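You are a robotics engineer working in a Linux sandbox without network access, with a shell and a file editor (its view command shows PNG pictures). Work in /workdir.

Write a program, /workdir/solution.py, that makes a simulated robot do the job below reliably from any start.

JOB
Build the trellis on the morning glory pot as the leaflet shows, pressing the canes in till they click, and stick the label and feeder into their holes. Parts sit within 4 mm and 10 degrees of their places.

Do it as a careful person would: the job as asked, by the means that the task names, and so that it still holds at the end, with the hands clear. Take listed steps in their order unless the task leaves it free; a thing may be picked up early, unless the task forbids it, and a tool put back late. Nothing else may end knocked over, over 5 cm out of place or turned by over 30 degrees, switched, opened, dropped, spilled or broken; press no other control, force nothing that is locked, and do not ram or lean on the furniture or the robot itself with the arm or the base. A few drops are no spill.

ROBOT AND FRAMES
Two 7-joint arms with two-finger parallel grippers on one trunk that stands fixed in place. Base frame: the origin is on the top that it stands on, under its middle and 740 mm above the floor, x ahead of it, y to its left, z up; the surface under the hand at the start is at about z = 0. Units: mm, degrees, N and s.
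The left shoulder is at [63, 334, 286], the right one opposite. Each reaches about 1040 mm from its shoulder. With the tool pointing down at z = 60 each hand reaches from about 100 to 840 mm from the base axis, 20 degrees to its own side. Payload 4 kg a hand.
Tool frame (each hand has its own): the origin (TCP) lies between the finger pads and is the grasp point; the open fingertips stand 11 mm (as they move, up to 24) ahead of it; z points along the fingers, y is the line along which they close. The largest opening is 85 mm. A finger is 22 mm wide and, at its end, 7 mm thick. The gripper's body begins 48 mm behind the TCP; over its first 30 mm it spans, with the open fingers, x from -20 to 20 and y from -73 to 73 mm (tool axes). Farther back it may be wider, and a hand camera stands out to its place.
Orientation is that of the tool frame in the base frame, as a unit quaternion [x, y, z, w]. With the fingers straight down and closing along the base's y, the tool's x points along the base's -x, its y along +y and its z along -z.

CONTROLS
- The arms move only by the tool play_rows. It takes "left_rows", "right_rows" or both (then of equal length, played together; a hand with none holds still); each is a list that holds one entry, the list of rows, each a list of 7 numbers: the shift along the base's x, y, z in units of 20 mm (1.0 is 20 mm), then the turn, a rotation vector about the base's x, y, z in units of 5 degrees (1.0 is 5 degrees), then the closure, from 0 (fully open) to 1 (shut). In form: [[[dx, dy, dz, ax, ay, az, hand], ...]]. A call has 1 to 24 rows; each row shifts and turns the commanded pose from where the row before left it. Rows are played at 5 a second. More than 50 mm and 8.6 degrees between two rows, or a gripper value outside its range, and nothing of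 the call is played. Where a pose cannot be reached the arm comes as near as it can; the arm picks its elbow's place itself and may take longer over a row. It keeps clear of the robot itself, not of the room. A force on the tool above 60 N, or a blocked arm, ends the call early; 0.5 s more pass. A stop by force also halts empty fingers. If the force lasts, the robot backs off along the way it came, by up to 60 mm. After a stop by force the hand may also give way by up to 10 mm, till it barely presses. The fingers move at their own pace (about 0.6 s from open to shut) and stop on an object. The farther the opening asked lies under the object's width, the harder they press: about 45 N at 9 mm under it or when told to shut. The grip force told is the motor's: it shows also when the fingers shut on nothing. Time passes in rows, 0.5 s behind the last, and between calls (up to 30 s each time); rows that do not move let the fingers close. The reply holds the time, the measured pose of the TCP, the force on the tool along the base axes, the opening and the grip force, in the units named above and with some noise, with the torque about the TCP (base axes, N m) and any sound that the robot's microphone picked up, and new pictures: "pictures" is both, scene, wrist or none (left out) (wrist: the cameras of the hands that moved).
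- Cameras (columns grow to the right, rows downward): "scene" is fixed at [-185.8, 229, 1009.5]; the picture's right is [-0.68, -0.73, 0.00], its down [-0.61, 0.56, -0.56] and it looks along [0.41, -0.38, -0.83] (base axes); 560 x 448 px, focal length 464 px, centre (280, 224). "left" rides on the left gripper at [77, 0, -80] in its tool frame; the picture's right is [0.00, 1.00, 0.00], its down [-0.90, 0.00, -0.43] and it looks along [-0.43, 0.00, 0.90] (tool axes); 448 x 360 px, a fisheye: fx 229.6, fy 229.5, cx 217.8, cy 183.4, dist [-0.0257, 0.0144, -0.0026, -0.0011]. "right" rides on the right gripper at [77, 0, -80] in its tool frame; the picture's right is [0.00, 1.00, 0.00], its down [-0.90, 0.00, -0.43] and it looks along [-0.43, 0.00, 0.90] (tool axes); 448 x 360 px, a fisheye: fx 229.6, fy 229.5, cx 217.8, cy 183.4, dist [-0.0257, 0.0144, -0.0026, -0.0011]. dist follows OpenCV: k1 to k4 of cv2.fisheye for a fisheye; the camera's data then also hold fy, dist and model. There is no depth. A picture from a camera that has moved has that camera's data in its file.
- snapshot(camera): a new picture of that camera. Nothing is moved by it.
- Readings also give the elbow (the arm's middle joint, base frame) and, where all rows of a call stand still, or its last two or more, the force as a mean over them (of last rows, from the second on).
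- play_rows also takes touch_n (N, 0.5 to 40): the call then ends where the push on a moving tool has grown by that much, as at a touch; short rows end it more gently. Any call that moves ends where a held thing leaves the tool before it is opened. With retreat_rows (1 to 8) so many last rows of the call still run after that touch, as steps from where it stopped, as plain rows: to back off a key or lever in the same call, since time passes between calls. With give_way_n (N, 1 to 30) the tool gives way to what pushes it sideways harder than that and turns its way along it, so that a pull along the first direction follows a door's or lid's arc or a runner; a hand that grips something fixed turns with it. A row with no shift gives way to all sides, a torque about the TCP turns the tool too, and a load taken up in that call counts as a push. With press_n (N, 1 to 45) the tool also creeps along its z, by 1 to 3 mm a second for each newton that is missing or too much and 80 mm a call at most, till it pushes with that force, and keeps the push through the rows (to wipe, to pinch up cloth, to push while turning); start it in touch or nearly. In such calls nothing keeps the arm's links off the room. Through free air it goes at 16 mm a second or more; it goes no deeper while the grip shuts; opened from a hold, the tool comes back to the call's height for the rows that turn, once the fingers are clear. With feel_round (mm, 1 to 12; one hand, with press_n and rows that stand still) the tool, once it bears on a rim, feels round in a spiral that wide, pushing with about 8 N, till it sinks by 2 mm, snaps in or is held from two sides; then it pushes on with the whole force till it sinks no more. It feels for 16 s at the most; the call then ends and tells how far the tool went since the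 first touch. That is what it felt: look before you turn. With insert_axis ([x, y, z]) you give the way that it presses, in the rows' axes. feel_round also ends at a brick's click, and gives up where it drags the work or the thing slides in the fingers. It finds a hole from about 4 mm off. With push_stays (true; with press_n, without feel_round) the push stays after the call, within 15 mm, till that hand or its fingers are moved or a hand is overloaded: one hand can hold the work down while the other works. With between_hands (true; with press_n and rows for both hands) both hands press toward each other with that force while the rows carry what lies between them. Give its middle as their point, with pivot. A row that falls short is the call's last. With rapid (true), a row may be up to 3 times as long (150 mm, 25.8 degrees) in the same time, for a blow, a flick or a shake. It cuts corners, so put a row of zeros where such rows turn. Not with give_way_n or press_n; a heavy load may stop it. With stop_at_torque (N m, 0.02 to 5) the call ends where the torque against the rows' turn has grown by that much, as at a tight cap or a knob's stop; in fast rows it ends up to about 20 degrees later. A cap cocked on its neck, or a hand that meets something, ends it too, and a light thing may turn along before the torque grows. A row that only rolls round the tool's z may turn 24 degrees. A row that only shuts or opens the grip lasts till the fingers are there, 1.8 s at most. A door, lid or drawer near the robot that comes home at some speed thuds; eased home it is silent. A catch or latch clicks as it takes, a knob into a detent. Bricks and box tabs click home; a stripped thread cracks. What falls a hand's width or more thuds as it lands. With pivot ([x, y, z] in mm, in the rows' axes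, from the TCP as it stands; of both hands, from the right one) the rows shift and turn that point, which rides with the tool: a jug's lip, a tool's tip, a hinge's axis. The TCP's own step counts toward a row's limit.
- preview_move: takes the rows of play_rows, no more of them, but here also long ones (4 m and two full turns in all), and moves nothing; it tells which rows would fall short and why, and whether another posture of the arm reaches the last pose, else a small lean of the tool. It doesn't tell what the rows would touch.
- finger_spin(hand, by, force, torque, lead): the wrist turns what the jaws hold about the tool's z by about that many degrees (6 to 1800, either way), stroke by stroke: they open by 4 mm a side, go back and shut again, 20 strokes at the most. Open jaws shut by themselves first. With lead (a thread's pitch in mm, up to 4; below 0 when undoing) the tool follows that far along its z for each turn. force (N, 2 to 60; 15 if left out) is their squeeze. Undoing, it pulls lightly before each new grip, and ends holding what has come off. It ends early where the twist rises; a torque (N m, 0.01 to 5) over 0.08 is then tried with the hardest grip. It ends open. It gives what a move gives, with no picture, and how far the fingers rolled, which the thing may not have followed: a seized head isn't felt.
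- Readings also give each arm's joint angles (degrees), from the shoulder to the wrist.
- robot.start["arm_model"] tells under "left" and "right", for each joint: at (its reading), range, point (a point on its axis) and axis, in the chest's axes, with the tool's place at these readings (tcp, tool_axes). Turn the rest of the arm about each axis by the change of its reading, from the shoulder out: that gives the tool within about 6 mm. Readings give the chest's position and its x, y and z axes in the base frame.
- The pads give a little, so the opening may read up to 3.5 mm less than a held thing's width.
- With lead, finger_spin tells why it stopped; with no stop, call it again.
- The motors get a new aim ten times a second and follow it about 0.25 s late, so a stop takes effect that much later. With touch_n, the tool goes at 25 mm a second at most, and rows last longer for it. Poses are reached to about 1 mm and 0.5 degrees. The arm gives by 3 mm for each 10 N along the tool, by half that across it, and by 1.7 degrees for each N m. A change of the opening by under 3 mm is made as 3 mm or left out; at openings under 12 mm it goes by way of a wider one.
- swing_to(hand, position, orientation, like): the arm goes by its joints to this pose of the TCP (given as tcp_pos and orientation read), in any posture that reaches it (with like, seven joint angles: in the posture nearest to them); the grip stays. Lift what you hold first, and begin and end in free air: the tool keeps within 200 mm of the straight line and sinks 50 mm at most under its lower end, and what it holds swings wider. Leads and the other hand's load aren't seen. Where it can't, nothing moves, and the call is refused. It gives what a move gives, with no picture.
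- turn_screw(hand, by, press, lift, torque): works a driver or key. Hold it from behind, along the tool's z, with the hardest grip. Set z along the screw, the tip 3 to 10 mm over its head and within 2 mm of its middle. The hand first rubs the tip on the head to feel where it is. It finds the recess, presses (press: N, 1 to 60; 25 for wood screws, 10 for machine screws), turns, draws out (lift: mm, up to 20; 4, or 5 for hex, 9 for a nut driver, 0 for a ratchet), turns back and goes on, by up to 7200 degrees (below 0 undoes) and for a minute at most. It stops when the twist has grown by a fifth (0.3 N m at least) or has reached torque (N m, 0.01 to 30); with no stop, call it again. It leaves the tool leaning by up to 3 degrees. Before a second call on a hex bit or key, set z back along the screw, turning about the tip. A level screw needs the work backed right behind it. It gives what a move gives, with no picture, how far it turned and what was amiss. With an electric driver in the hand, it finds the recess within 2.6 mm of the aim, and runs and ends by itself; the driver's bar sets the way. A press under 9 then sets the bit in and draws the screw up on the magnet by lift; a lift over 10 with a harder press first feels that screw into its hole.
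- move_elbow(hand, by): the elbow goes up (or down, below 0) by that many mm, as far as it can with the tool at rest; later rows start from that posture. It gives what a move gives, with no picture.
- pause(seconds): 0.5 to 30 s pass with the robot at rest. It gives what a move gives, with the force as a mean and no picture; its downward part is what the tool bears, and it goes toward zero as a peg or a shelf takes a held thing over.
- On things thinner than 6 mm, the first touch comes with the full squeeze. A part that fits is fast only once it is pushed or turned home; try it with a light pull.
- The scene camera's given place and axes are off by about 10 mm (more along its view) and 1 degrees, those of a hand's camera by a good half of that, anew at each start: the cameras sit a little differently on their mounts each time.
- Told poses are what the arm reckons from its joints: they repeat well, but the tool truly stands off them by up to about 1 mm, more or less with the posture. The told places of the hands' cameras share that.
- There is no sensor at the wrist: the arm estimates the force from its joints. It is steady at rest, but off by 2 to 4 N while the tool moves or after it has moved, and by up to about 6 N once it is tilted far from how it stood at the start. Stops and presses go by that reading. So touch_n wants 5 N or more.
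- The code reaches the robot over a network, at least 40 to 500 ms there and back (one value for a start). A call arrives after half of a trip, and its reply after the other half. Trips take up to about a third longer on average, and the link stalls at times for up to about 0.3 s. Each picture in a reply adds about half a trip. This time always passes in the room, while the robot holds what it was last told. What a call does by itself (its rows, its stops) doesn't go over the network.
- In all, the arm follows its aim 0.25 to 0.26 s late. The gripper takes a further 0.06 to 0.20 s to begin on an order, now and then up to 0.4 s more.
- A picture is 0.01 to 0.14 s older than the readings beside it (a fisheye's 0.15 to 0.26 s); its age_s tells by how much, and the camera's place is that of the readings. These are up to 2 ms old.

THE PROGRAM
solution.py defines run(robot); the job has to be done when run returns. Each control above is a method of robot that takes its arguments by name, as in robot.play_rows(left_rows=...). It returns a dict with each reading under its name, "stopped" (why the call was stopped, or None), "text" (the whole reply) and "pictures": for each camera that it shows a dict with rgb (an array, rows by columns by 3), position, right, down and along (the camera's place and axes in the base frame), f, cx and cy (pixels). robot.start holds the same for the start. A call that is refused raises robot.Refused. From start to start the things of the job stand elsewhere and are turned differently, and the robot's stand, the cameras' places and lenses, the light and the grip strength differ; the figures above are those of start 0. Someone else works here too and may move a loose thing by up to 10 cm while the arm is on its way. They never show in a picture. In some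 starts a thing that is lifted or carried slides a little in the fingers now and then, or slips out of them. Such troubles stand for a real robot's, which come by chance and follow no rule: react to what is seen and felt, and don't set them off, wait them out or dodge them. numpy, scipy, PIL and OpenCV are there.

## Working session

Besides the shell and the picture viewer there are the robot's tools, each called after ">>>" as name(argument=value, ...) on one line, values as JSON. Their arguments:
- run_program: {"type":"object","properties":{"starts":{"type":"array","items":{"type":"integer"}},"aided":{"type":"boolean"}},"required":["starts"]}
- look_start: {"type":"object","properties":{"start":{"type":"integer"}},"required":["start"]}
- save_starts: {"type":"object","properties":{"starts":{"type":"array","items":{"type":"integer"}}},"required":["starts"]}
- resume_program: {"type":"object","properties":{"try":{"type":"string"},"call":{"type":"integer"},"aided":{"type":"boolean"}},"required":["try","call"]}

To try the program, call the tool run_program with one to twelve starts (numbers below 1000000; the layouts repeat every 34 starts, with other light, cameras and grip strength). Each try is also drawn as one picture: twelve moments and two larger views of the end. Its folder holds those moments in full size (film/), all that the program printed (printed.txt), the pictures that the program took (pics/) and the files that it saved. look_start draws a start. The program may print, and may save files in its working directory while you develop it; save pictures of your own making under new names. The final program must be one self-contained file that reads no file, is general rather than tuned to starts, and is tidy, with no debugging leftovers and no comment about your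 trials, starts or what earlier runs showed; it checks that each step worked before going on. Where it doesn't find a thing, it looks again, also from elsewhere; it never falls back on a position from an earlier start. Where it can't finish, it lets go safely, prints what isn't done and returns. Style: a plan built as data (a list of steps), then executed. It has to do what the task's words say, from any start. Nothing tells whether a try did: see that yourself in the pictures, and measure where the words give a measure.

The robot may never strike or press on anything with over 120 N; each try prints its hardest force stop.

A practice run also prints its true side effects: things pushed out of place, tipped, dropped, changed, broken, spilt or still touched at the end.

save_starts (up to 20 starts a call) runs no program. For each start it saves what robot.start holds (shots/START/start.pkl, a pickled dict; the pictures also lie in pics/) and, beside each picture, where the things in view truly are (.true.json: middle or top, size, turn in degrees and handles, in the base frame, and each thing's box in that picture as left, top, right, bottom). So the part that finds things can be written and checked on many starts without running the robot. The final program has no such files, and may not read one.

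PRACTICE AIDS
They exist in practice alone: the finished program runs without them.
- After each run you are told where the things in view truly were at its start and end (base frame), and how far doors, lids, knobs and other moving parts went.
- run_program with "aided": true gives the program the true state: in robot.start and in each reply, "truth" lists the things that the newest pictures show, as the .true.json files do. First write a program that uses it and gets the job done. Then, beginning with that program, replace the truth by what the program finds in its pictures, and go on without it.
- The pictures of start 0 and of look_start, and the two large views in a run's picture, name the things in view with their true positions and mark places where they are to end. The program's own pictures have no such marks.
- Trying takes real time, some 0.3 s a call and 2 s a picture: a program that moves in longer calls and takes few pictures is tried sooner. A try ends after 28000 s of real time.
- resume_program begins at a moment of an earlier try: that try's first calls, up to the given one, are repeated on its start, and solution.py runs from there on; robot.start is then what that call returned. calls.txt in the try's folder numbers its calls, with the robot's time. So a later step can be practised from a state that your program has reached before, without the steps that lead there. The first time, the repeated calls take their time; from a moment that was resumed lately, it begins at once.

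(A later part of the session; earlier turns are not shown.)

```bash
cd /workdir && ls && ls src dev runs && wc -l src/*.py dev/*.py && cat src/a_head.py
```

```text
__pycache__
dev
pics
runs
shots
solution.py
src
start0
v
dev:
build.sh
cal005.pkl
e1.py
e2.py
e3.py
e4.py
fitlib.py
full.py
geo.py
hull.py
kin.py
lib0.py
logwrap.py
m1.py
m2.py
m3.py
m4.py
m5.py
m6.py
mock.py
once.py
ov.py
summ.py
t_arm.py
t_find.py
t_find2.py
t_fit.py
tips.py
x0.py
x1.py

runs:
003_start5
004_start5
005_start20
005_start5
006_start5
007_start5
008_start5
009_start5
010_start5
011_start5
012_start5
012_start6
012_start9
013_start9
014_start9

src:
a_head.py
b_arm.py
c_vision.py
d_find.py
e_hand.py
f_cell.py
g_job.py
    91 src/a_head.py
   257 src/b_arm.py
   308 src/c_vision.py
   111 src/d_find.py
   120 src/e_hand.py
   221 src/f_cell.py
   366 src/g_job.py
    29 dev/e1.py
    53 dev/e2.py
    43 dev/e3.py
    29 dev/e4.py
    92 dev/fitlib.py
    13 dev/full.py
    23 dev/geo.py
    24 dev/hull.py
    37 dev/kin.py
    56 dev/lib0.py
    64 dev/logwrap.py
     6 dev/m1.py
    42 dev/m2.py
    21 dev/m3.py
    24 dev/m4.py
     8 dev/m5.py
    16 dev/m6.py
    55 dev/mock.py
    10 dev/once.py
    25 dev/ov.py
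    13 dev/summ.py
    12 dev/t_arm.py
    18 dev/t_find.py
    22 dev/t_find2.py
    20 dev/t_fit.py
    11 dev/tips.py
    22 dev/x0.py
    11 dev/x1.py
  2273 total
"""Builds the morning glory trellis: label, feeder, four canes, yellow hoop, red hoop.

Poses are 4 x 4 matrices in the base frame; lengths are in mm, angles in degrees.
"""
import copy
import itertools
from contextlib import suppress
from dataclasses import dataclass, replace

import cv2
import numpy as np
from scipy.sparse import csr_matrix
from scipy.sparse.csgraph import dijkstra
from scipy.spatial.transform import Rotation

X, Y, Z = np.eye(3)


class Trouble(Exception):
    """Something did not go as meant; the step may be tried again."""


class NoWay(Trouble):
    """A move was refused or found no free path; nothing has moved."""


# ---------------------------------------------------------------- geometry

def unit(v):
    return v / (np.linalg.norm(v, axis=-1, keepdims=True) + 1e-12)


def frame(place=(0, 0, 0), axes=np.eye(3)):
    pose = np.eye(4)
    pose[:3, :3], pose[:3, 3] = axes, place
    return pose


def shift(x=0.0, y=0.0, z=0.0):
    return frame((x, y, z))


def turn(axis, angle):
    return frame(axes=Rotation.from_rotvec(axis * angle, degrees=True).as_matrix())


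def nudge(six):
    """The pose given by a shift and a rotation vector."""
    return frame(six[:3], cv2.Rodrigues(np.radians(six[3:6]))[0])


def inverse(pose):
    return frame(-pose[:3, 3] @ pose[:3, :3], pose[:3, :3].T)


def carry(pose, points):
    return np.asarray(points, float) @ pose[:3, :3].T + pose[:3, 3]


def raised(pose, by):
    return shift(z=by) @ pose


def heading(v):
    return np.degrees(np.arctan2(v[1], v[0]))


def angle_between(a, b):
    return np.degrees(np.arccos(np.clip(unit(a) @ unit(b), -1, 1)))


def step_between(a, b):
    """Shift and rotation vector, in base axes, that lead from pose a to pose b."""
    spin = Rotation.from_matrix(b[:3, :3] @ a[:3, :3].T).as_rotvec(degrees=True)
    return np.r_[b[:3, 3] - a[:3, 3], spin]


def stepped(pose, step):
    return frame(pose[:3, 3] + step[:3], nudge(step)[:3, :3] @ pose[:3, :3])


def apart(a, b):
    """Distance and angle between two poses."""
    return np.linalg.norm(step_between(a, b).reshape(2, 3), axis=1)


def direction(azimuth, elevation):
    a, e = np.radians([azimuth, elevation])
    return np.array([np.cos(a) * np.cos(e), np.sin(a) * np.cos(e), np.sin(e)])
```

```bash
cd /workdir && cat src/g_job.py
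```

```text
# ---------------------------------------------------------------- how each part is handled

GATE, HOVER, LIFT, NEAR = 50.0, 18.0, 120.0, 50.0   # heights above the mouth (two) and above the grasp (two)
WIGGLES, ATTEMPTS = (0, 1.2, 2.0, 2.8), 6


@dataclass(frozen=True)
class Handling:
    grasps: list        # (cost, tool pose in the part's frame)
    opening: float      # of the fingers before they grip
    thickness: float    # between the fingers
    turns: list         # (cost, angle) by which the fitted part may be turned
    depth: float        # how far it travels from first meeting its place
    push: float = 0.0   # force that takes it home
    clicks: bool = False
    catch: float = 0.0  # height over its place at which a hoop's eyes have the least room

    @property
    def release(self):
        return self.thickness + 12


def pinch(contact, reach, tilt=0.0):
    """The tool pose that grips at contact, reach mm ahead of the TCP, along its z and closing along its y."""
    return contact @ turn(Y, tilt) @ shift(z=-reach)


DOWN = turn(Y, 180)
LABEL_GRASPS = ([(0.3 * abs(tilt), pinch(shift(z=LABEL_LENGTH - 10) @ turn(Z, yaw) @ DOWN, 14, tilt))
                 for yaw in (90, 270) for tilt in range(-45, 46, 15)])
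FEEDER_GRASPS = [(0.3 * abs(tilt), pinch(shift(z=FEEDER_LENGTH - 16) @ turn(Z, yaw) @ DOWN, 15 if abs(tilt) > 60 else 10, tilt))
                 for yaw in range(0, 360, 30) for tilt in (0, 25, -25, 50, -50, 90, -90)]
CANE_GRASPS = [(0.4 * abs(tilt) + 0.6 * abs(roll), pinch(shift(z=196) @ turn(Z, roll) @ turn(Y, -90) @ turn(Z, flip), 18, tilt))
               for flip in (0, 180) for tilt in (0, 20, -20) for roll in (0, 20, -20)]
HOOP_GRASPS = [(abs(tilt), pinch(frame(corner(a + off, 6)) @ turn(Z, a + off + flip) @ DOWN, 24.5 if tilt else 20, tilt))
               for a in CORNERS for off in (38, 45, 52) for flip in (90, 270) for tilt in (0, 25, -25)]
QUARTERS = [(0, a) for a in range(0, 360, 90)]

HANDLING = {
    "label": Handling(LABEL_GRASPS, 24, 3, [(0, 0), (30, 180)], 30, push=12),
    "feeder": Handling(FEEDER_GRASPS, 44, 22, [(0, a) for a in range(0, 360, 15)], 30, push=12),
    "cane": Handling(CANE_GRASPS, 28, 10, [(0, a) for a in range(0, 360, 15)], RIM_TOP - SOCKET_FLOOR, 40, clicks=True),
    "yellow": Handling(HOOP_GRASPS, 24, 6, QUARTERS, CANE_LENGTH - CANE_COLLAR, catch=CANE_SHOULDER - CANE_COLLAR),
    "red": Handling(HOOP_GRASPS, 24, 6, QUARTERS, CANE_LENGTH - CANE_SHOULDER, catch=CANE_LENGTH - CANE_SHOULDER),
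}

# Ways in which a part may have slid between the pads, in the tool frame; the likeliest first.
SLIDES = [shift(x, 0, 15 + z) @ turn(Y, tilt) @ shift(z=-15)
          for x, z in ((0, 0), (10, 0), (-10, 0), (0, 8)) for tilt in (0, 4, -4, 9, -9, 16, -16, 25, -25)]


def picking(kind, pose, grasp):
    return [raised(pose @ grasp, LIFT), pose @ grasp]


def fitting(kind, seat, grasp):
    """The tool's poses: over the seat, with the part home, and drawn back."""
    home, depth = seat @ grasp, HANDLING[kind].depth
    return [raised(home, depth + GATE), home, home @ shift(z=-(depth + 70 if kind in HOOPS else 70))]


def fitting_options(kind, seat, grasp):
    return [(cost, fitting(kind, seat @ turn(Z, angle), grasp)) for cost, angle in HANDLING[kind].turns]


# ---------------------------------------------------------------- the job

class Builder:
    """Carries out the steps of the plan."""

    def __init__(self, robot):
        self.cell, self.last_seen = Cell(robot), {}

    def survey(self):
        """Finds the tall things, calibrates both cameras, then finds the parts."""
        cell, ahead = self.cell, np.array([400.0, 0, 0])
        views = list(cell.first_views)
        for name in ("pot", "leaflet"):
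            if name not in cell.things and not cell.spot(name, views):
                cell.search(name, ahead)
        cell.floor = ABOVE_SMALL_PARTS
        for hand in reversed(cell.by_distance(cell.things["pot"][:3, 3])):
            if not hand.camera.calibrated:
                views += cell.calibrate(hand)
        cell.measure_table(cell.first_views)
        cell.spot("leaflet", cell.first_views)
        for kind in HANDLING:
            if not cell.spot(kind, cell.first_views) and not cell.spot(kind, views[2:]):
                cell.search(kind, cell.things["pot"][:3, 3])
            self.last_seen[kind] = middle(kind, cell.things[kind])
        del cell.things["cane"]
        cell.things["holder"], cell.floor = cell.things["label"], ABOVE_FLAT_PARTS

    def install(self, name, seat):
        """Fetches a part, unless a hand has it, fits it to its seat on the pot and checks the result."""
        hand = next((hand for hand in self.cell.hands if hand.load == name), None) or self.fetch(name, seat)
        place = self.present(hand, seat)
        (self.thread if name in HOOPS else self.press_home)(hand, place)
        self.let_go(hand, hand.planned[-1])
        self.check_seated(self.cell.other(hand), name, place)

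    # ------------------------------------------------ fetching

    def sight(self, name):
        """Finds the loose part and returns a close picture of it, taken from its side."""
        cell, kind = self.cell, kind_of(name)
        for _ in range(3):
            target = self.last_seen[kind]
            face = cell.things[name][:3, 0] if kind == "label" and name in cell.things else None
            for hand in cell.by_distance(target):
                try:
                    cell.park(cell.other(hand))
                    view = cell.look_at(hand, target, (270, 320, 380) if kind in HOOPS + ("cane",) else (200, 250, 320),
                                        (55, 45, 68, 80), [target + 10 * Z], seen=name,
                                        dislike=lambda way: 0 if face is None else 80 * (1 - abs(way @ face)))
                except Trouble:
                    continue
                if cell.spot(name, [view], fallen=True):
                    self.last_seen[kind] = middle(kind, cell.things[name])
                    return view
                break
            cell.things.pop(name, None)
            cell.search(name, target, fallen=True)
            self.last_seen[kind] = middle(kind, cell.things[name])
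        raise Trouble(f"the {name} can't be seen from close by")

    def best_grasp(self, hand, name, seat):
        """The cost of the grasp that serves this hand best both to pick the part and to fit it, and that grasp."""
        cell, kind = self.cell, kind_of(name)
        handling, picks, best = HANDLING[kind], {}, (np.inf, None)
        options = [(cost, picking(kind, cell.things[name], grasp)) for cost, grasp in handling.grasps]
        for cost, which, _ in cell.work_space(hand, handling.opening, name).rank(options, hand.joints):
            picks.setdefault(which, cost)
        space = cell.work_space(hand, handling.release, name, True)
        for which, cost in list(picks.items())[:24]:
            grasp = handling.grasps[which][1]
            fits = cost < best[0] and space.rank(fitting_options(kind, cell.things["pot"] @ seat, grasp), hand.joints, 2)
            if fits and cost + fits[0][0] < best[0]:
                best = cost + fits[0][0], grasp
        return best

    def reach_over(self, name, seat):
        """Brings the better placed hand over the part; returns it and its grasp."""
        cell, kind = self.cell, kind_of(name)
        opening = HANDLING[kind].opening
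        choices = [(*self.best_grasp(hand, name, seat), hand) for hand in cell.hands]
        for _, grasp, hand in sorted(choices, key=lambda choice: choice[0]):
            if grasp is not None:
                with suppress(NoWay):
                    cell.park(cell.other(hand))
                    hand.open_to(opening)
                    way = [(0, picking(kind, cell.things[name], grasp))]
                    cell.travel(hand, cell.work_space(hand, opening, name).rank(way, hand.joints))
                    return hand, grasp
        raise Trouble(f"no hand can both pick and fit the {name}")

    def fetch(self, name, seat):
        cell, kind = self.cell, kind_of(name)
        side_view, pose = self.sight(name), cell.things[name]
        hand, grasp = self.reach_over(name, seat)
        if hand.feel_to(raised(pose @ grasp, NEAR)) > 3:
            raise Trouble(f"something is in the way to the {name}")
        part = refine([side_view, cell.look(hand)], kind, pose, 5, 3 if kind == "cane" else 0.3)
        if part.support < 0.5 or (apart(part.pose, pose) > (12, 8)).any():
            raise Trouble(f"the {name} is not as it was seen")
        hand.line(raised(part.pose @ grasp, NEAR - 15), 10)
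        short = hand.feel_to(part.pose @ grasp)
        if short > 4:
            raise Trouble(f"the fingers don't get round the {name}")
        hand.open_to(0)
        hand.load, hand.grasp = name, inverse(part.pose) @ hand.pose
        self.check_grip(hand)
        hand.line(raised(hand.aim, 40), 8)
        hand.line(raised(hand.aim, LIFT - 40))
        self.check_grip(hand)
        return hand

    @staticmethod
    def holds(hand):
        thickness = HANDLING[kind_of(hand.load)].thickness
        return max(thickness - 3.5, 1.2) < hand.width < thickness + 4

    def check_grip(self, hand):
        if not self.holds(hand):
            raise Trouble(f"the {hand.load} is not between the fingers")

    # ------------------------------------------------ fitting

    def present(self, hand, seat):
        """Holds the part over its seat, measures both with the other hand, and returns the seat's pose."""
        cell, kind = self.cell, kind_of(hand.load)
        handling, watcher = HANDLING[kind], cell.other(hand)
        cell.park(watcher)
        options = fitting_options(kind, cell.things["pot"] @ seat, hand.grasp)
        which = cell.travel(hand, cell.work_space(hand, handling.release, hand.load, True).rank(options, hand.joints, 2))
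        self.check_grip(hand)
        seat = seat @ turn(Z, handling.turns[which][1])
        hand.planned = options[which][1][1:]
        if hand.feel_to(raised(hand.planned[0], handling.depth + HOVER)) > 3:
            raise Trouble(f"the {hand.load} touches too early")
        foot = (hand.pose @ inverse(hand.grasp))[:3, 3]
        watcher.open_to(FULL_OPENING)
        if kind in HOOPS:
            views = cell.look_round(watcher, foot - 15 * Z, 2, 55, (230, 270, 320, 380), (40, 30, 55, 20))
        else:
            views = cell.look_round(watcher, foot + 10 * Z, 2, 65, (170, 210, 260, 320), (35, 25, 50), [foot + 3 * Z, foot + 40 * Z])
        self.check_grip(hand)
        if hand.pose[2, 2] < -0.7:
            views.append(cell.look(hand))
        place = self.measure(hand, views) @ seat
        if (apart(place @ hand.grasp, hand.planned[0]) > (20, 6)).any():
            raise Trouble(f"the {hand.load} or the pot has shifted")
        return place

    def measure(self, hand, views):
        """Finds how the part really sits in the hand; returns the pot's pose as these views show it."""
        cell, kind = self.cell, kind_of(hand.load)
        base, = fit(views, [Guess("pot", cell.things["pot"], (15, 15, 1, 0, 0, 8))], stray=1.5)
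        if base.support < 0.5 and kind not in HOOPS:
            if not cell.spot("pot", views):
                cell.search("pot", cell.things["pot"][:3, 3])
            raise Trouble("the pot has moved")
        cell.set_pot(base.pose)
        best = None
        for slide in SLIDES:
            guesses = [Guess("tips", cell.things["pot"], (4, 4, 2, 0, 0, 2)) if kind in HOOPS else replace(base),
                       Guess(kind, hand.pose @ slide @ inverse(hand.grasp), (8, 8, 8, 5, 5, 4 if kind in HOOPS + ("label",) else 0))]
            fit(views, guesses, 6, stray=1.0)
            if best is None or guesses[1].votes > best[1].votes:
                best = guesses
            if best[1].support > 0.75:
                break
        note("measure", best)
        if min(guess.support for guess in best) < 0.45:
            raise Trouble(f"the {hand.load} can't be made out in the hand")
        hand.grasp = inverse(best[1].pose) @ hand.pose
        return best[0].pose

    def press_home(self, hand, place):
        """Lowers a stake or cane into its hole and presses it home."""
        handling, home, clicks = HANDLING[kind_of(hand.load)], place @ hand.grasp, hand.clicks
        hand.line(raised(home, handling.depth + HOVER - 4), 6)
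        hand.steer(raised(home, handling.depth + 4), 3)
        hand.rest()
        unloaded = hand.force[2]
        if hand.feel_to(raised(hand.aim, -handling.depth - 7)) > 9:
            raise Trouble(f"the {hand.load} doesn't go in")
        for _ in range(16):
            if hand.force[2] - unloaded > handling.push or hand.clicks > clicks:
                break
            hand.line(raised(hand.aim, -2), 1)
        if handling.clicks and hand.clicks == clicks:
            raise Trouble(f"the {hand.load} doesn't click")
        hand.line(raised(hand.aim, hand.pose[2, 3] - hand.aim[2, 3]))

    def thread(self, hand, place):
        """Works a hoop's eyes past the edges that they can catch on and slides it down."""
        kind, home = hand.load, place @ hand.grasp
        catch = HANDLING[kind].catch
        hand.line(raised(home, HANDLING[kind].depth + HOVER - 4), 6)
        hand.steer(raised(home, catch + 2), 8)
        note("steered", (hand, raised(home, catch + 2)))
        hand.line(raised(hand.aim, -7), 1.5)
        for width in WIGGLES:
            hand.line(hand.aim) if not width else self.wiggle(hand, width)
            hoop, = fit([self.cell.look(h) for h in self.cell.hands],
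                        [Guess(kind, hand.pose @ inverse(hand.grasp), (3, 3, 5, 3, 3, 2))], 4, stray=1.0)
            eyes = carry(inverse(place) @ hoop.pose, [corner(a, 0) for a in CORNERS])
            note("eyes", (hoop, eyes[:, 2] - catch, width))
            if hoop.support > 0.45 and eyes[:, 2].max() < catch - 2:
                break
        else:
            raise Trouble(f"the {kind} hoop hangs on a cane")
        hand.grasp = inverse(hoop.pose) @ hand.pose
        if hand.feel_to(raised(hand.aim, 1 - eyes[:, 2].min())) > 5:
            raise Trouble(f"the {kind} hoop jams")

    @staticmethod
    def wiggle(hand, width):
        """Circles and twists the held hoop a little, and comes back to where it was."""
        phase = np.linspace(0, 2 * np.pi, 24, endpoint=False)[::-1]
        size = width * np.sqrt(np.sin(phase / 2))
        offsets = np.zeros((25, 6))
        offsets[1:, [0, 1, 5]] = (size * [np.cos(3 * phase), np.sin(3 * phase), 0.4 * np.sin(2 * phase)]).T
        hand.play(np.diff(offsets, axis=0))

    def let_go(self, hand, away):
        name = hand.load
        self.cell.things[name] = hand.pose @ inverse(hand.grasp)
        hand.open_to(HANDLING[kind_of(name)].release)
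        hand.load, hand.planned, hand.free_height = None, [], 0.0
        hand.line(hand.aim @ shift(z=-np.linalg.norm(away[:3, 3] - hand.aim[:3, 3])), 15)

    def check_seated(self, watcher, name, place):
        """Looks, if need be from several sides, whether the part stands in its place."""
        cell, kind = self.cell, kind_of(name)
        views = [cell.look(watcher)]
        for _ in range(3):
            part, = fit(views[-1:], [Guess(kind, place, (1, 1, 8, 3, 3, 2), 0 if kind in HOOPS else RIM_TOP + 2)], 4)
            note("seated", [part])
            if part.support > 0.5 and (apart(part.pose, place) < (4, 8)).all():
                cell.seats[name] = inverse(cell.things["pot"]) @ place
                return cell.set_pot(cell.things["pot"])
            cell.park(cell.other(watcher))
            views += cell.look_round(watcher, middle(kind, place), 1, 50, (260, 320, 380), (35, 50, 25), earlier=views)
        raise Trouble(f"the {name} doesn't sit in its place")

    # ------------------------------------------------ ending

    def recover(self):
        """Backs out of whatever went wrong; a hand that has lost its part opens."""
        for hand in self.cell.hands:
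            hand.planned = []
            hand.rest()
            if hand.load and not self.holds(hand):
                self.cell.things.pop(hand.load, None)
                self.last_seen[kind_of(hand.load)] = hand.pose[:3, 3] * [1, 1, 0]
                hand.open_to(HANDLING[kind_of(hand.load)].opening)
                hand.load = None
            if hand.free_height > hand.pose[2, 3] + 3:
                hand.line(raised(hand.aim, hand.free_height - hand.aim[2, 3]), 8)

    def withdraw(self):
        for hand in self.cell.hands:
            self.cell.park(hand)


@dataclass(frozen=True)
class Step:
    title: str
    action: object
    arguments: tuple = ()


PLAN = [
    Step("find the pot and the parts", Builder.survey),
    Step("stick the label into its slot", Builder.install, ("label", frame(LABEL_HOLE) @ shift(z=-HANDLING["label"].depth))),
    Step("stick the feeder into its hole", Builder.install, ("feeder", frame(FEEDER_HOLE) @ shift(z=-HANDLING["feeder"].depth))),
    *(Step(f"press cane {number} into its socket", Builder.install, (f"cane {number}", frame(corner(angle, SOCKET_FLOOR))))
      for number, angle in enumerate((315, 45, 225, 135), 1)),
    Step("slide the yellow hoop down to the collars", Builder.install, ("yellow", shift(z=SOCKET_FLOOR + CANE_COLLAR))),
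    Step("set the red hoop on the tips", Builder.install, ("red", shift(z=SOCKET_FLOOR + CANE_SHOULDER))),
    Step("take the hands clear", Builder.withdraw),
]


def carry_out(builder, step):
    """Tries a step until it has worked; tells whether it has."""
    for _ in range(ATTEMPTS):
        try:
            step.action(builder, *step.arguments)
            return True
        except Trouble as trouble:
            print(f"{step.title}: {trouble}")
            with suppress(Trouble):
                builder.recover()
    return False


def run(robot):
    builder = Builder(robot)
    for number, step in enumerate(PLAN):
        if not carry_out(builder, step):
            print("Not done: " + "; ".join(left.title for left in PLAN[number:]) + ".")
            return
    print("The trellis is built.")
```

```bash
cd /workdir && cat src/e_hand.py src/f_cell.py
```

```text
# ---------------------------------------------------------------- driving one hand

FULL_OPENING, TOUCH, STEER_GAIN = 85.0, 8.0, 0.7


class Hand:
    """One arm with its gripper and camera."""

    def __init__(self, robot, name, readings):
        self.robot, self.name, self.readings, self.camera = robot, name, readings, Camera()
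        chest = frame(readings["chest position"], np.array(readings["chest axes"]).T)
        self.arm = Arm(readings["arm_model"][name], chest)
        self.aim, self.closure = self.pose, float(np.clip(1 - self.width / FULL_OPENING, 0, 1))
        self.load, self.grasp = None, None      # name of the held part; tool pose in its frame
        self.planned, self.parked = [], False   # poses it is about to pass; whether it is out of the way
        self.free_height, self.clicks = 0.0, 0  # where it came down from; clicks heard so far

    @property
    def pose(self):
        axes = Rotation.from_quat(self.readings[self.name + "_orientation"]).as_matrix()
        return frame(self.readings[self.name + "_tcp_pos"], axes)

    @property
    def joints(self):
        return np.array(self.readings[self.name + "_joint angles"], float)

    @property
    def width(self):
        return self.readings[self.name + "_grip_width"]

    @property
    def force(self):
        return np.array(self.readings[self.name + "_contact_force"], float)

    def call(self, control, **arguments):
        try:
            reply = getattr(self.robot, control)(**arguments)
        except self.robot.Refused as refusal:
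            raise NoWay(f"{control} was refused: {refusal}") from refusal
        self.readings.update({key: value for key, value in reply.items() if key != "pictures"})
        self.clicks += "snap" in reply["text"].partition("heard:")[2]
        return reply

    def play(self, steps, **feel):
        """Plays steps (mm and degrees). Only calls that feel their way may be stopped."""
        rows = [[*map(float, step / [20, 20, 20, 5, 5, 5]), self.closure] for step in steps]
        reply = self.call("play_rows", **{self.name + "_rows": [rows]}, **feel)
        for step in steps:
            self.aim = stepped(self.aim, step)
        if reply["stopped"]:
            self.aim = self.pose
        if reply["stopped"] and not feel:
            raise Trouble(f"the {self.name} hand was stopped: {reply['stopped']}")
        return reply

    def line(self, goal, pace=25.0, **feel):
        """Moves straight to a pose, by about pace mm a row."""
        way = step_between(self.aim, goal)
        count = int(max(np.linalg.norm(way[:3]) / pace, np.linalg.norm(way[3:]) / 5)) + 1
        for done in range(0, count, 24):
            reply = self.play([way / count] * min(24, count - done), **feel)
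            if reply["stopped"]:
                break
        return reply

    def feel_to(self, goal):
        """Moves straight until a light touch. Returns how far the goal still is."""
        self.line(goal, 5, touch_n=TOUCH)
        return apart(self.pose, goal)[0]

    def steer(self, goal, count):
        """Sinks to a pose in short steps, each of which makes up for how far the last one strayed."""
        rise = max(self.pose[2, 3] - goal[2, 3], 0)
        for height, drop in zip(np.linspace(rise, 0, count + 1), np.full(count, rise / count)):
            stray = step_between(self.pose, raised(goal, height))
            self.play([STEER_GAIN * stray - drop * np.eye(6)[2]])

    def swing(self, postures):
        """Turns the joints through the postures, in stages short enough to stay on that path."""
        for start, goal in zip([self.joints] + postures, postures):
            count = int((np.abs(goal - start) * JOINT_WEIGHT).max() // 30) + 1
            for q in np.linspace(start, goal, count + 1)[1:]:
                self.swing_stage(q)

    def swing_stage(self, q, halvings=2):
        pose = self.arm.chain(q[None])[0][0]
        try:
            reply = self.call("swing_to", hand=self.name, position=pose[:3, 3].tolist(), like=q.tolist(),
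                              orientation=Rotation.from_matrix(pose[:3, :3]).as_quat().tolist())
        except NoWay:
            if halvings:
                for part in ((self.joints + q) / 2, q):
                    self.swing_stage(part, halvings - 1)
            else:
                self.line(pose)
            return
        self.aim = self.pose if reply["stopped"] else pose
        if reply["stopped"]:
            raise Trouble(f"the {self.name} arm was stopped: {reply['stopped']}")

    def open_to(self, width):
        self.closure = float(np.clip(1 - width / FULL_OPENING, 0, 1))
        return self.play([np.zeros(6)])

    def rest(self, seconds=0.5):
        return self.call("pause", seconds=seconds)

    def balls(self, hand_balls):
        """Balls that cover the arm as it stands and wherever it is about to go."""
        postures = [self.joints[None]]
        for pose in self.planned:
            postures.append(self.arm.follow(postures[-1], pose[None], 4)[0])
        centres, radii = self.arm.balls(np.vstack(postures), hand_balls)
        return centres.reshape(-1, 3), np.tile(radii, len(postures))

    def silhouette(self):
        centres, radii = self.arm.balls(self.joints[None], gripper_balls(self.width))
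        return centres[0], radii


# ---------------------------------------------------------------- the work place

CAMERA_IN_TOOL = frame((77, 0, -80), Rotation.from_matrix(
    np.column_stack([Y, (-0.9026, 0, -0.4306), (-0.4306, 0, 0.9026)])).as_matrix())
ABOVE_ALL, ABOVE_SMALL_PARTS, ABOVE_FLAT_PARTS = 280.0, 125.0, 35.0


def kind_of(name):
    return name.split()[0]


def viewpoint(target, distance, azimuth, elevation, upside_down):
    """The tool pose from which the camera sees the target a little above its fingers."""
    sight = -direction(azimuth, elevation)
    right = direction(azimuth + (90 if upside_down else -90), 0)
    camera = frame(target - distance * sight, np.column_stack([right, np.cross(sight, right), sight]))
    return camera @ turn(X, -9) @ inverse(CAMERA_IN_TOOL)


def body_balls(kind, pose):
    """Balls (x, y, z, radius) that cover a thing."""
    if kind in HOOPS:
        balls = [(*corner(a, 6), 10) for a in range(0, 360, 9)]
    else:
        balls = {"pot": [(0, 0, 62, 82), (22, 0, 165, 48)],
                 "leaflet": [(z / 2 - 71, y, z - 5, 36) for y in range(-180, 181, 45) for z in range(30, 265, 45)],
                 "label": [(0, 0, z, 8) for z in (6, 20, 34, 48)] + [(0, y, 72, 18) for y in (-12, 12)],
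                 "feeder": [(0, 0, z, 6) for z in (5, 17, 29)] + [(0, 0, z, 13) for z in (50, 67, 84, 101)],
                 "cane": [(0, 0, z, 8) for z in np.linspace(6, CANE_LENGTH - 6, 22)]}[kind]
    balls = np.array(balls, float)
    return np.column_stack([carry(pose, balls[:, :3]), balls[:, 3]])


def blocks_of(kind, pose):
    """Upright obstacles that cover a thing."""
    if kind == "pot":
        return ([block(pose, RIM_TOP, radius=85), block(pose @ shift(19, -3), 152, (14, 31), 12),
                 block(pose @ shift(23, 4.5) @ turn(Z, 27), 180, (33, 12), 7), block(pose @ shift(25, 1), 212, (7, 18), 12)]
                + [block(pose @ frame(corner(a, 0)), RIM_TOP, radius=11) for a in CORNERS])
    if kind == "leaflet":
        return [block(pose @ shift(near / 2), top, ((200 - near) / 2, 215))
                for near, top in ((0, 30), (15, 70), (35, 130), (65, 200), (100, 275))]
    if kind == "holder":
        return [block(pose, 36, (22, 92))]
    if kind in HOOPS:
        return [block(pose, body_balls(kind, pose)[:, 2].max() + 6, radius=104)]
    if kind == "label" and pose[2, 2] > 0.9:
        return [block(pose, pose[2, 3] + LABEL_LENGTH, (0, 24), 2)]
    foot, head = carry(pose, [0 * Z, LENGTH[kind] * Z])
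    radius = {"cane": 6, "feeder": 12, "label": 25}[kind]
    top = max(foot[2], head[2]) + min(radius, 12) * np.hypot(*pose[:2, 2])
    return [block(frame((foot + head) / 2) @ turn(Z, heading(head - foot)), top,
                  (np.hypot(*(head - foot)[:2]) / 2, 0), radius)]


class Cell:
    """Both hands and what is known of the things round them."""

    def __init__(self, robot):
        readings = {key: value for key, value in robot.start.items() if key != "pictures"}
        self.hands = [Hand(robot, name, readings) for name in ("left", "right")]
        self.things, self.seats = {}, {}    # poses: in the base frame; of fitted parts, in the pot's frame
        self.first_views = [self.view_of(hand, robot.start["pictures"][hand.name]) for hand in self.hands]
        self.floor, self.walls = ABOVE_ALL, None
        self.measure_table(self.first_views)

    def measure_table(self, views):
        far, right = table_edges(views)
        self.walls = (far, right - 10)

    def set_pot(self, pose):
        self.things["pot"] = pose = shift(*pose[:2, 3]) @ turn(Z, heading(pose[:2, 0]))
        self.things.update({name: pose @ seat for name, seat in self.seats.items()})

    def other(self, hand):
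        return self.hands[hand is self.hands[0]]

    def by_distance(self, point):
        return sorted(self.hands, key=lambda hand: np.linalg.norm(hand.arm.shoulder - point))

    # ------------------------------------------------ moving

    @staticmethod
    def loaded_balls(hand):
        balls = gripper_balls(hand.width)
        return np.vstack([balls, body_balls(kind_of(hand.load), inverse(hand.grasp))]) if hand.load else balls

    def blocks(self, hand, ignore=()):
        mast = [block(np.eye(4), 1200, radius=45), block(np.eye(4), 80, (90, 30), 5),
                block(frame(self.other(hand).arm.shoulder), 350, radius=70)]
        away = [*ignore, *(h.load for h in self.hands)]
        return mast + [b for name, pose in self.things.items() if name not in away for b in blocks_of(kind_of(name), pose)]

    def space(self, hand):
        """What the hand and its load must avoid on the way."""
        other = self.other(hand)
        return Space(hand.arm, self.loaded_balls(hand), self.blocks(hand), self.walls, self.floor,
                     other.balls(self.loaded_balls(other)))

    def work_space(self, hand, opening, part, watched=False):
        """What the hand must avoid while it handles the part, the other arm being parked or about to watch."""
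        shoulder = self.other(hand).arm.shoulder
        blocks = self.blocks(hand, [part]) + [block(frame(shoulder), 750, radius=90)]
        room = None
        if watched:
            pot = self.things["pot"][:3, 3]
            room = np.linspace(pot + 200 * unit(shoulder - pot) + 200 * Z, shoulder + 300 * Z, 5)
        return Space(hand.arm, gripper_balls(opening), blocks, self.walls, 0.0, room=room)

    def travel(self, hand, ranked):
        """Swings to the first posture of a well ranked way that it finds a path to; returns its option."""
        space, goals = self.space(hand), []
        for way in ranked:
            if len(goals) < 30 and all(np.abs(way[2] - goal[2]).max() > 10 + len(goals) for goal in goals):
                goals += [way] if min(space.clearance(way[2][None])) > -3 else []
        route = goals and space.route(hand.joints, np.array([g[2] for g in goals]), np.array([g[0] for g in goals]))
        if not route:
            raise NoWay(f"the {hand.name} hand has no free way")
        _, which, posture = goals[route[0]]
        if np.abs(posture - hand.joints).max() > 0.5:
            hand.parked = False
            hand.free_height = 0.0
            hand.swing(route[1])
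        hand.free_height = hand.aim[2, 3]
        return which

    def park(self, hand):
        """Takes the hand up and to its own side, away from the work."""
        if not hand.parked:
            side, above_base = np.sign(hand.arm.shoulder[1]), hand.arm.shoulder * [1, 1, 0] + 540 * Z
            options = [(0.3 * abs(azimuth - 60), [frame(above_base) @ turn(Z, side * azimuth) @ shift(330) @ turn(Y, 145) @ turn(Z, roll)])
                       for azimuth in range(-15, 76, 15) for roll in range(0, 360, 45)]
            self.travel(hand, self.space(hand).rank(options, hand.joints, 12))
            hand.parked = True

    # ------------------------------------------------ looking

    def view_of(self, hand, picture):
        return View(picture, hand.camera, map(np.concatenate, zip(*(h.silhouette() for h in self.hands))))

    def look(self, hand):
        hand.rest()
        return self.view_of(hand, hand.call("snapshot", camera=hand.name)["pictures"][hand.name])

    def past_known(self, view):
        """The view without what the leaflet, the pot and the fitted parts hide."""
        balls = [body_balls(kind_of(name), self.things[name]) for name in ("leaflet", "pot", *self.seats) if name in self.things]
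        return view.behind(np.vstack(balls)[:, :3], np.vstack(balls)[:, 3]) if balls else view

    def look_at(self, hand, target, distances, elevations, sights=(), dislike=lambda way: 0, seen=None):
        """A picture of the target; the first distance and elevation are liked best.

        The first of the sights must be in free view, the others should be; the thing named seen hides nothing.
        """
        space, options = self.space(hand), []
        hiding, other_arm = replace(space, blocks=self.blocks(hand, [seen]), floor=-50), self.other(hand).silhouette()
        steps = np.r_[np.arange(14.0, 60, 5), np.arange(60.0, 450, 15)][:, None]
        for distance, elevation, azimuth in itertools.product(distances, elevations, range(0, 360, 15)):
            way = direction(azimuth, elevation)
            cost = 0.1 * abs(distance - distances[0]) + 0.4 * abs(elevation - elevations[0]) + dislike(way)
            for number, sight in enumerate(sights):
                ray = sight + np.minimum(steps, distance - 30) * unit(target + distance * way - sight)
                if min(hiding.gaps(ray).min(), ball_gap(ray, np.zeros(len(ray)), *other_arm)) < 1:
                    cost += 25 if number else np.inf
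            if np.isfinite(cost):
                options += [(cost + 3 * flip, [viewpoint(target, distance, azimuth, elevation, flip)]) for flip in (0, 1)]
        self.travel(hand, space.rank(options, hand.joints, 15) if options else [])
        return self.look(hand)

    def look_round(self, hand, target, count, spread, distances, elevations, sights=(), earlier=()):
        """Pictures of the target from directions that differ, if possible, by the spread, also from earlier ones."""
        views = []

        def sameness(way):
            angles = np.array([angle_between(way, view.pose[:3, 3] - target) for view in (*earlier, *views)])
            return 1.5 * np.maximum(spread - np.minimum(angles, 180 - angles), 0).sum()

        for _ in range(count):
            views.append(self.look_at(hand, target, distances, elevations, sights, sameness))
        return views

    def spot(self, name, views, fallen=False):
        """Notes where the thing is if the views show it."""
        kind = kind_of(name)
        found = find(views if kind in ("pot", "leaflet") else list(map(self.past_known, views)), kind, fallen)
        if found is not None and kind == "pot":
            self.set_pot(found)
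        elif found is not None:
            self.things[name] = found
        return found is not None

    def search(self, name, near, fallen=False):
        """Looks over the table, place by place, until the thing is found."""
        places = [np.array([x, y, 0.0]) for x in (250, self.walls[0] - 180) for y in np.arange(self.walls[1] + 220, 600, 280)]
        for place in [near * [1, 1, 0]] + sorted(places, key=lambda place: np.linalg.norm(place - near)):
            for hand in self.by_distance(place):
                try:
                    if not hand.load:
                        self.park(self.other(hand))
                        view = self.look_at(hand, place, (420, 500, 580), (80, 65, 50))
                        if self.spot(name, [view], fallen):
                            return
                        break
                except Trouble:
                    continue
        raise Trouble(f"the {name} is not to be seen")

    def calibrate(self, hand):
        """Finds how the hand's camera sits on its mount, from pictures all round the pot."""
        self.park(self.other(hand))
        views = self.look_round(hand, carry(self.things["pot"], 110 * Z), 4, 50, (220, 260, 310, 380), (60, 75, 45, 35))
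        pot, = fit(views, [Guess("pot", self.things["pot"], (20, 20, 0.3, 0, 0, 10))], 16, calibrate=True)
        if pot.support < 0.6:
            hand.camera.mount = np.eye(4)
            self.spot("pot", views[-1:])
            raise Trouble(f"the {hand.name} camera's pictures of the pot don't agree")
        hand.camera.calibrated = True
        self.set_pot(pot.pose)
        return views
```

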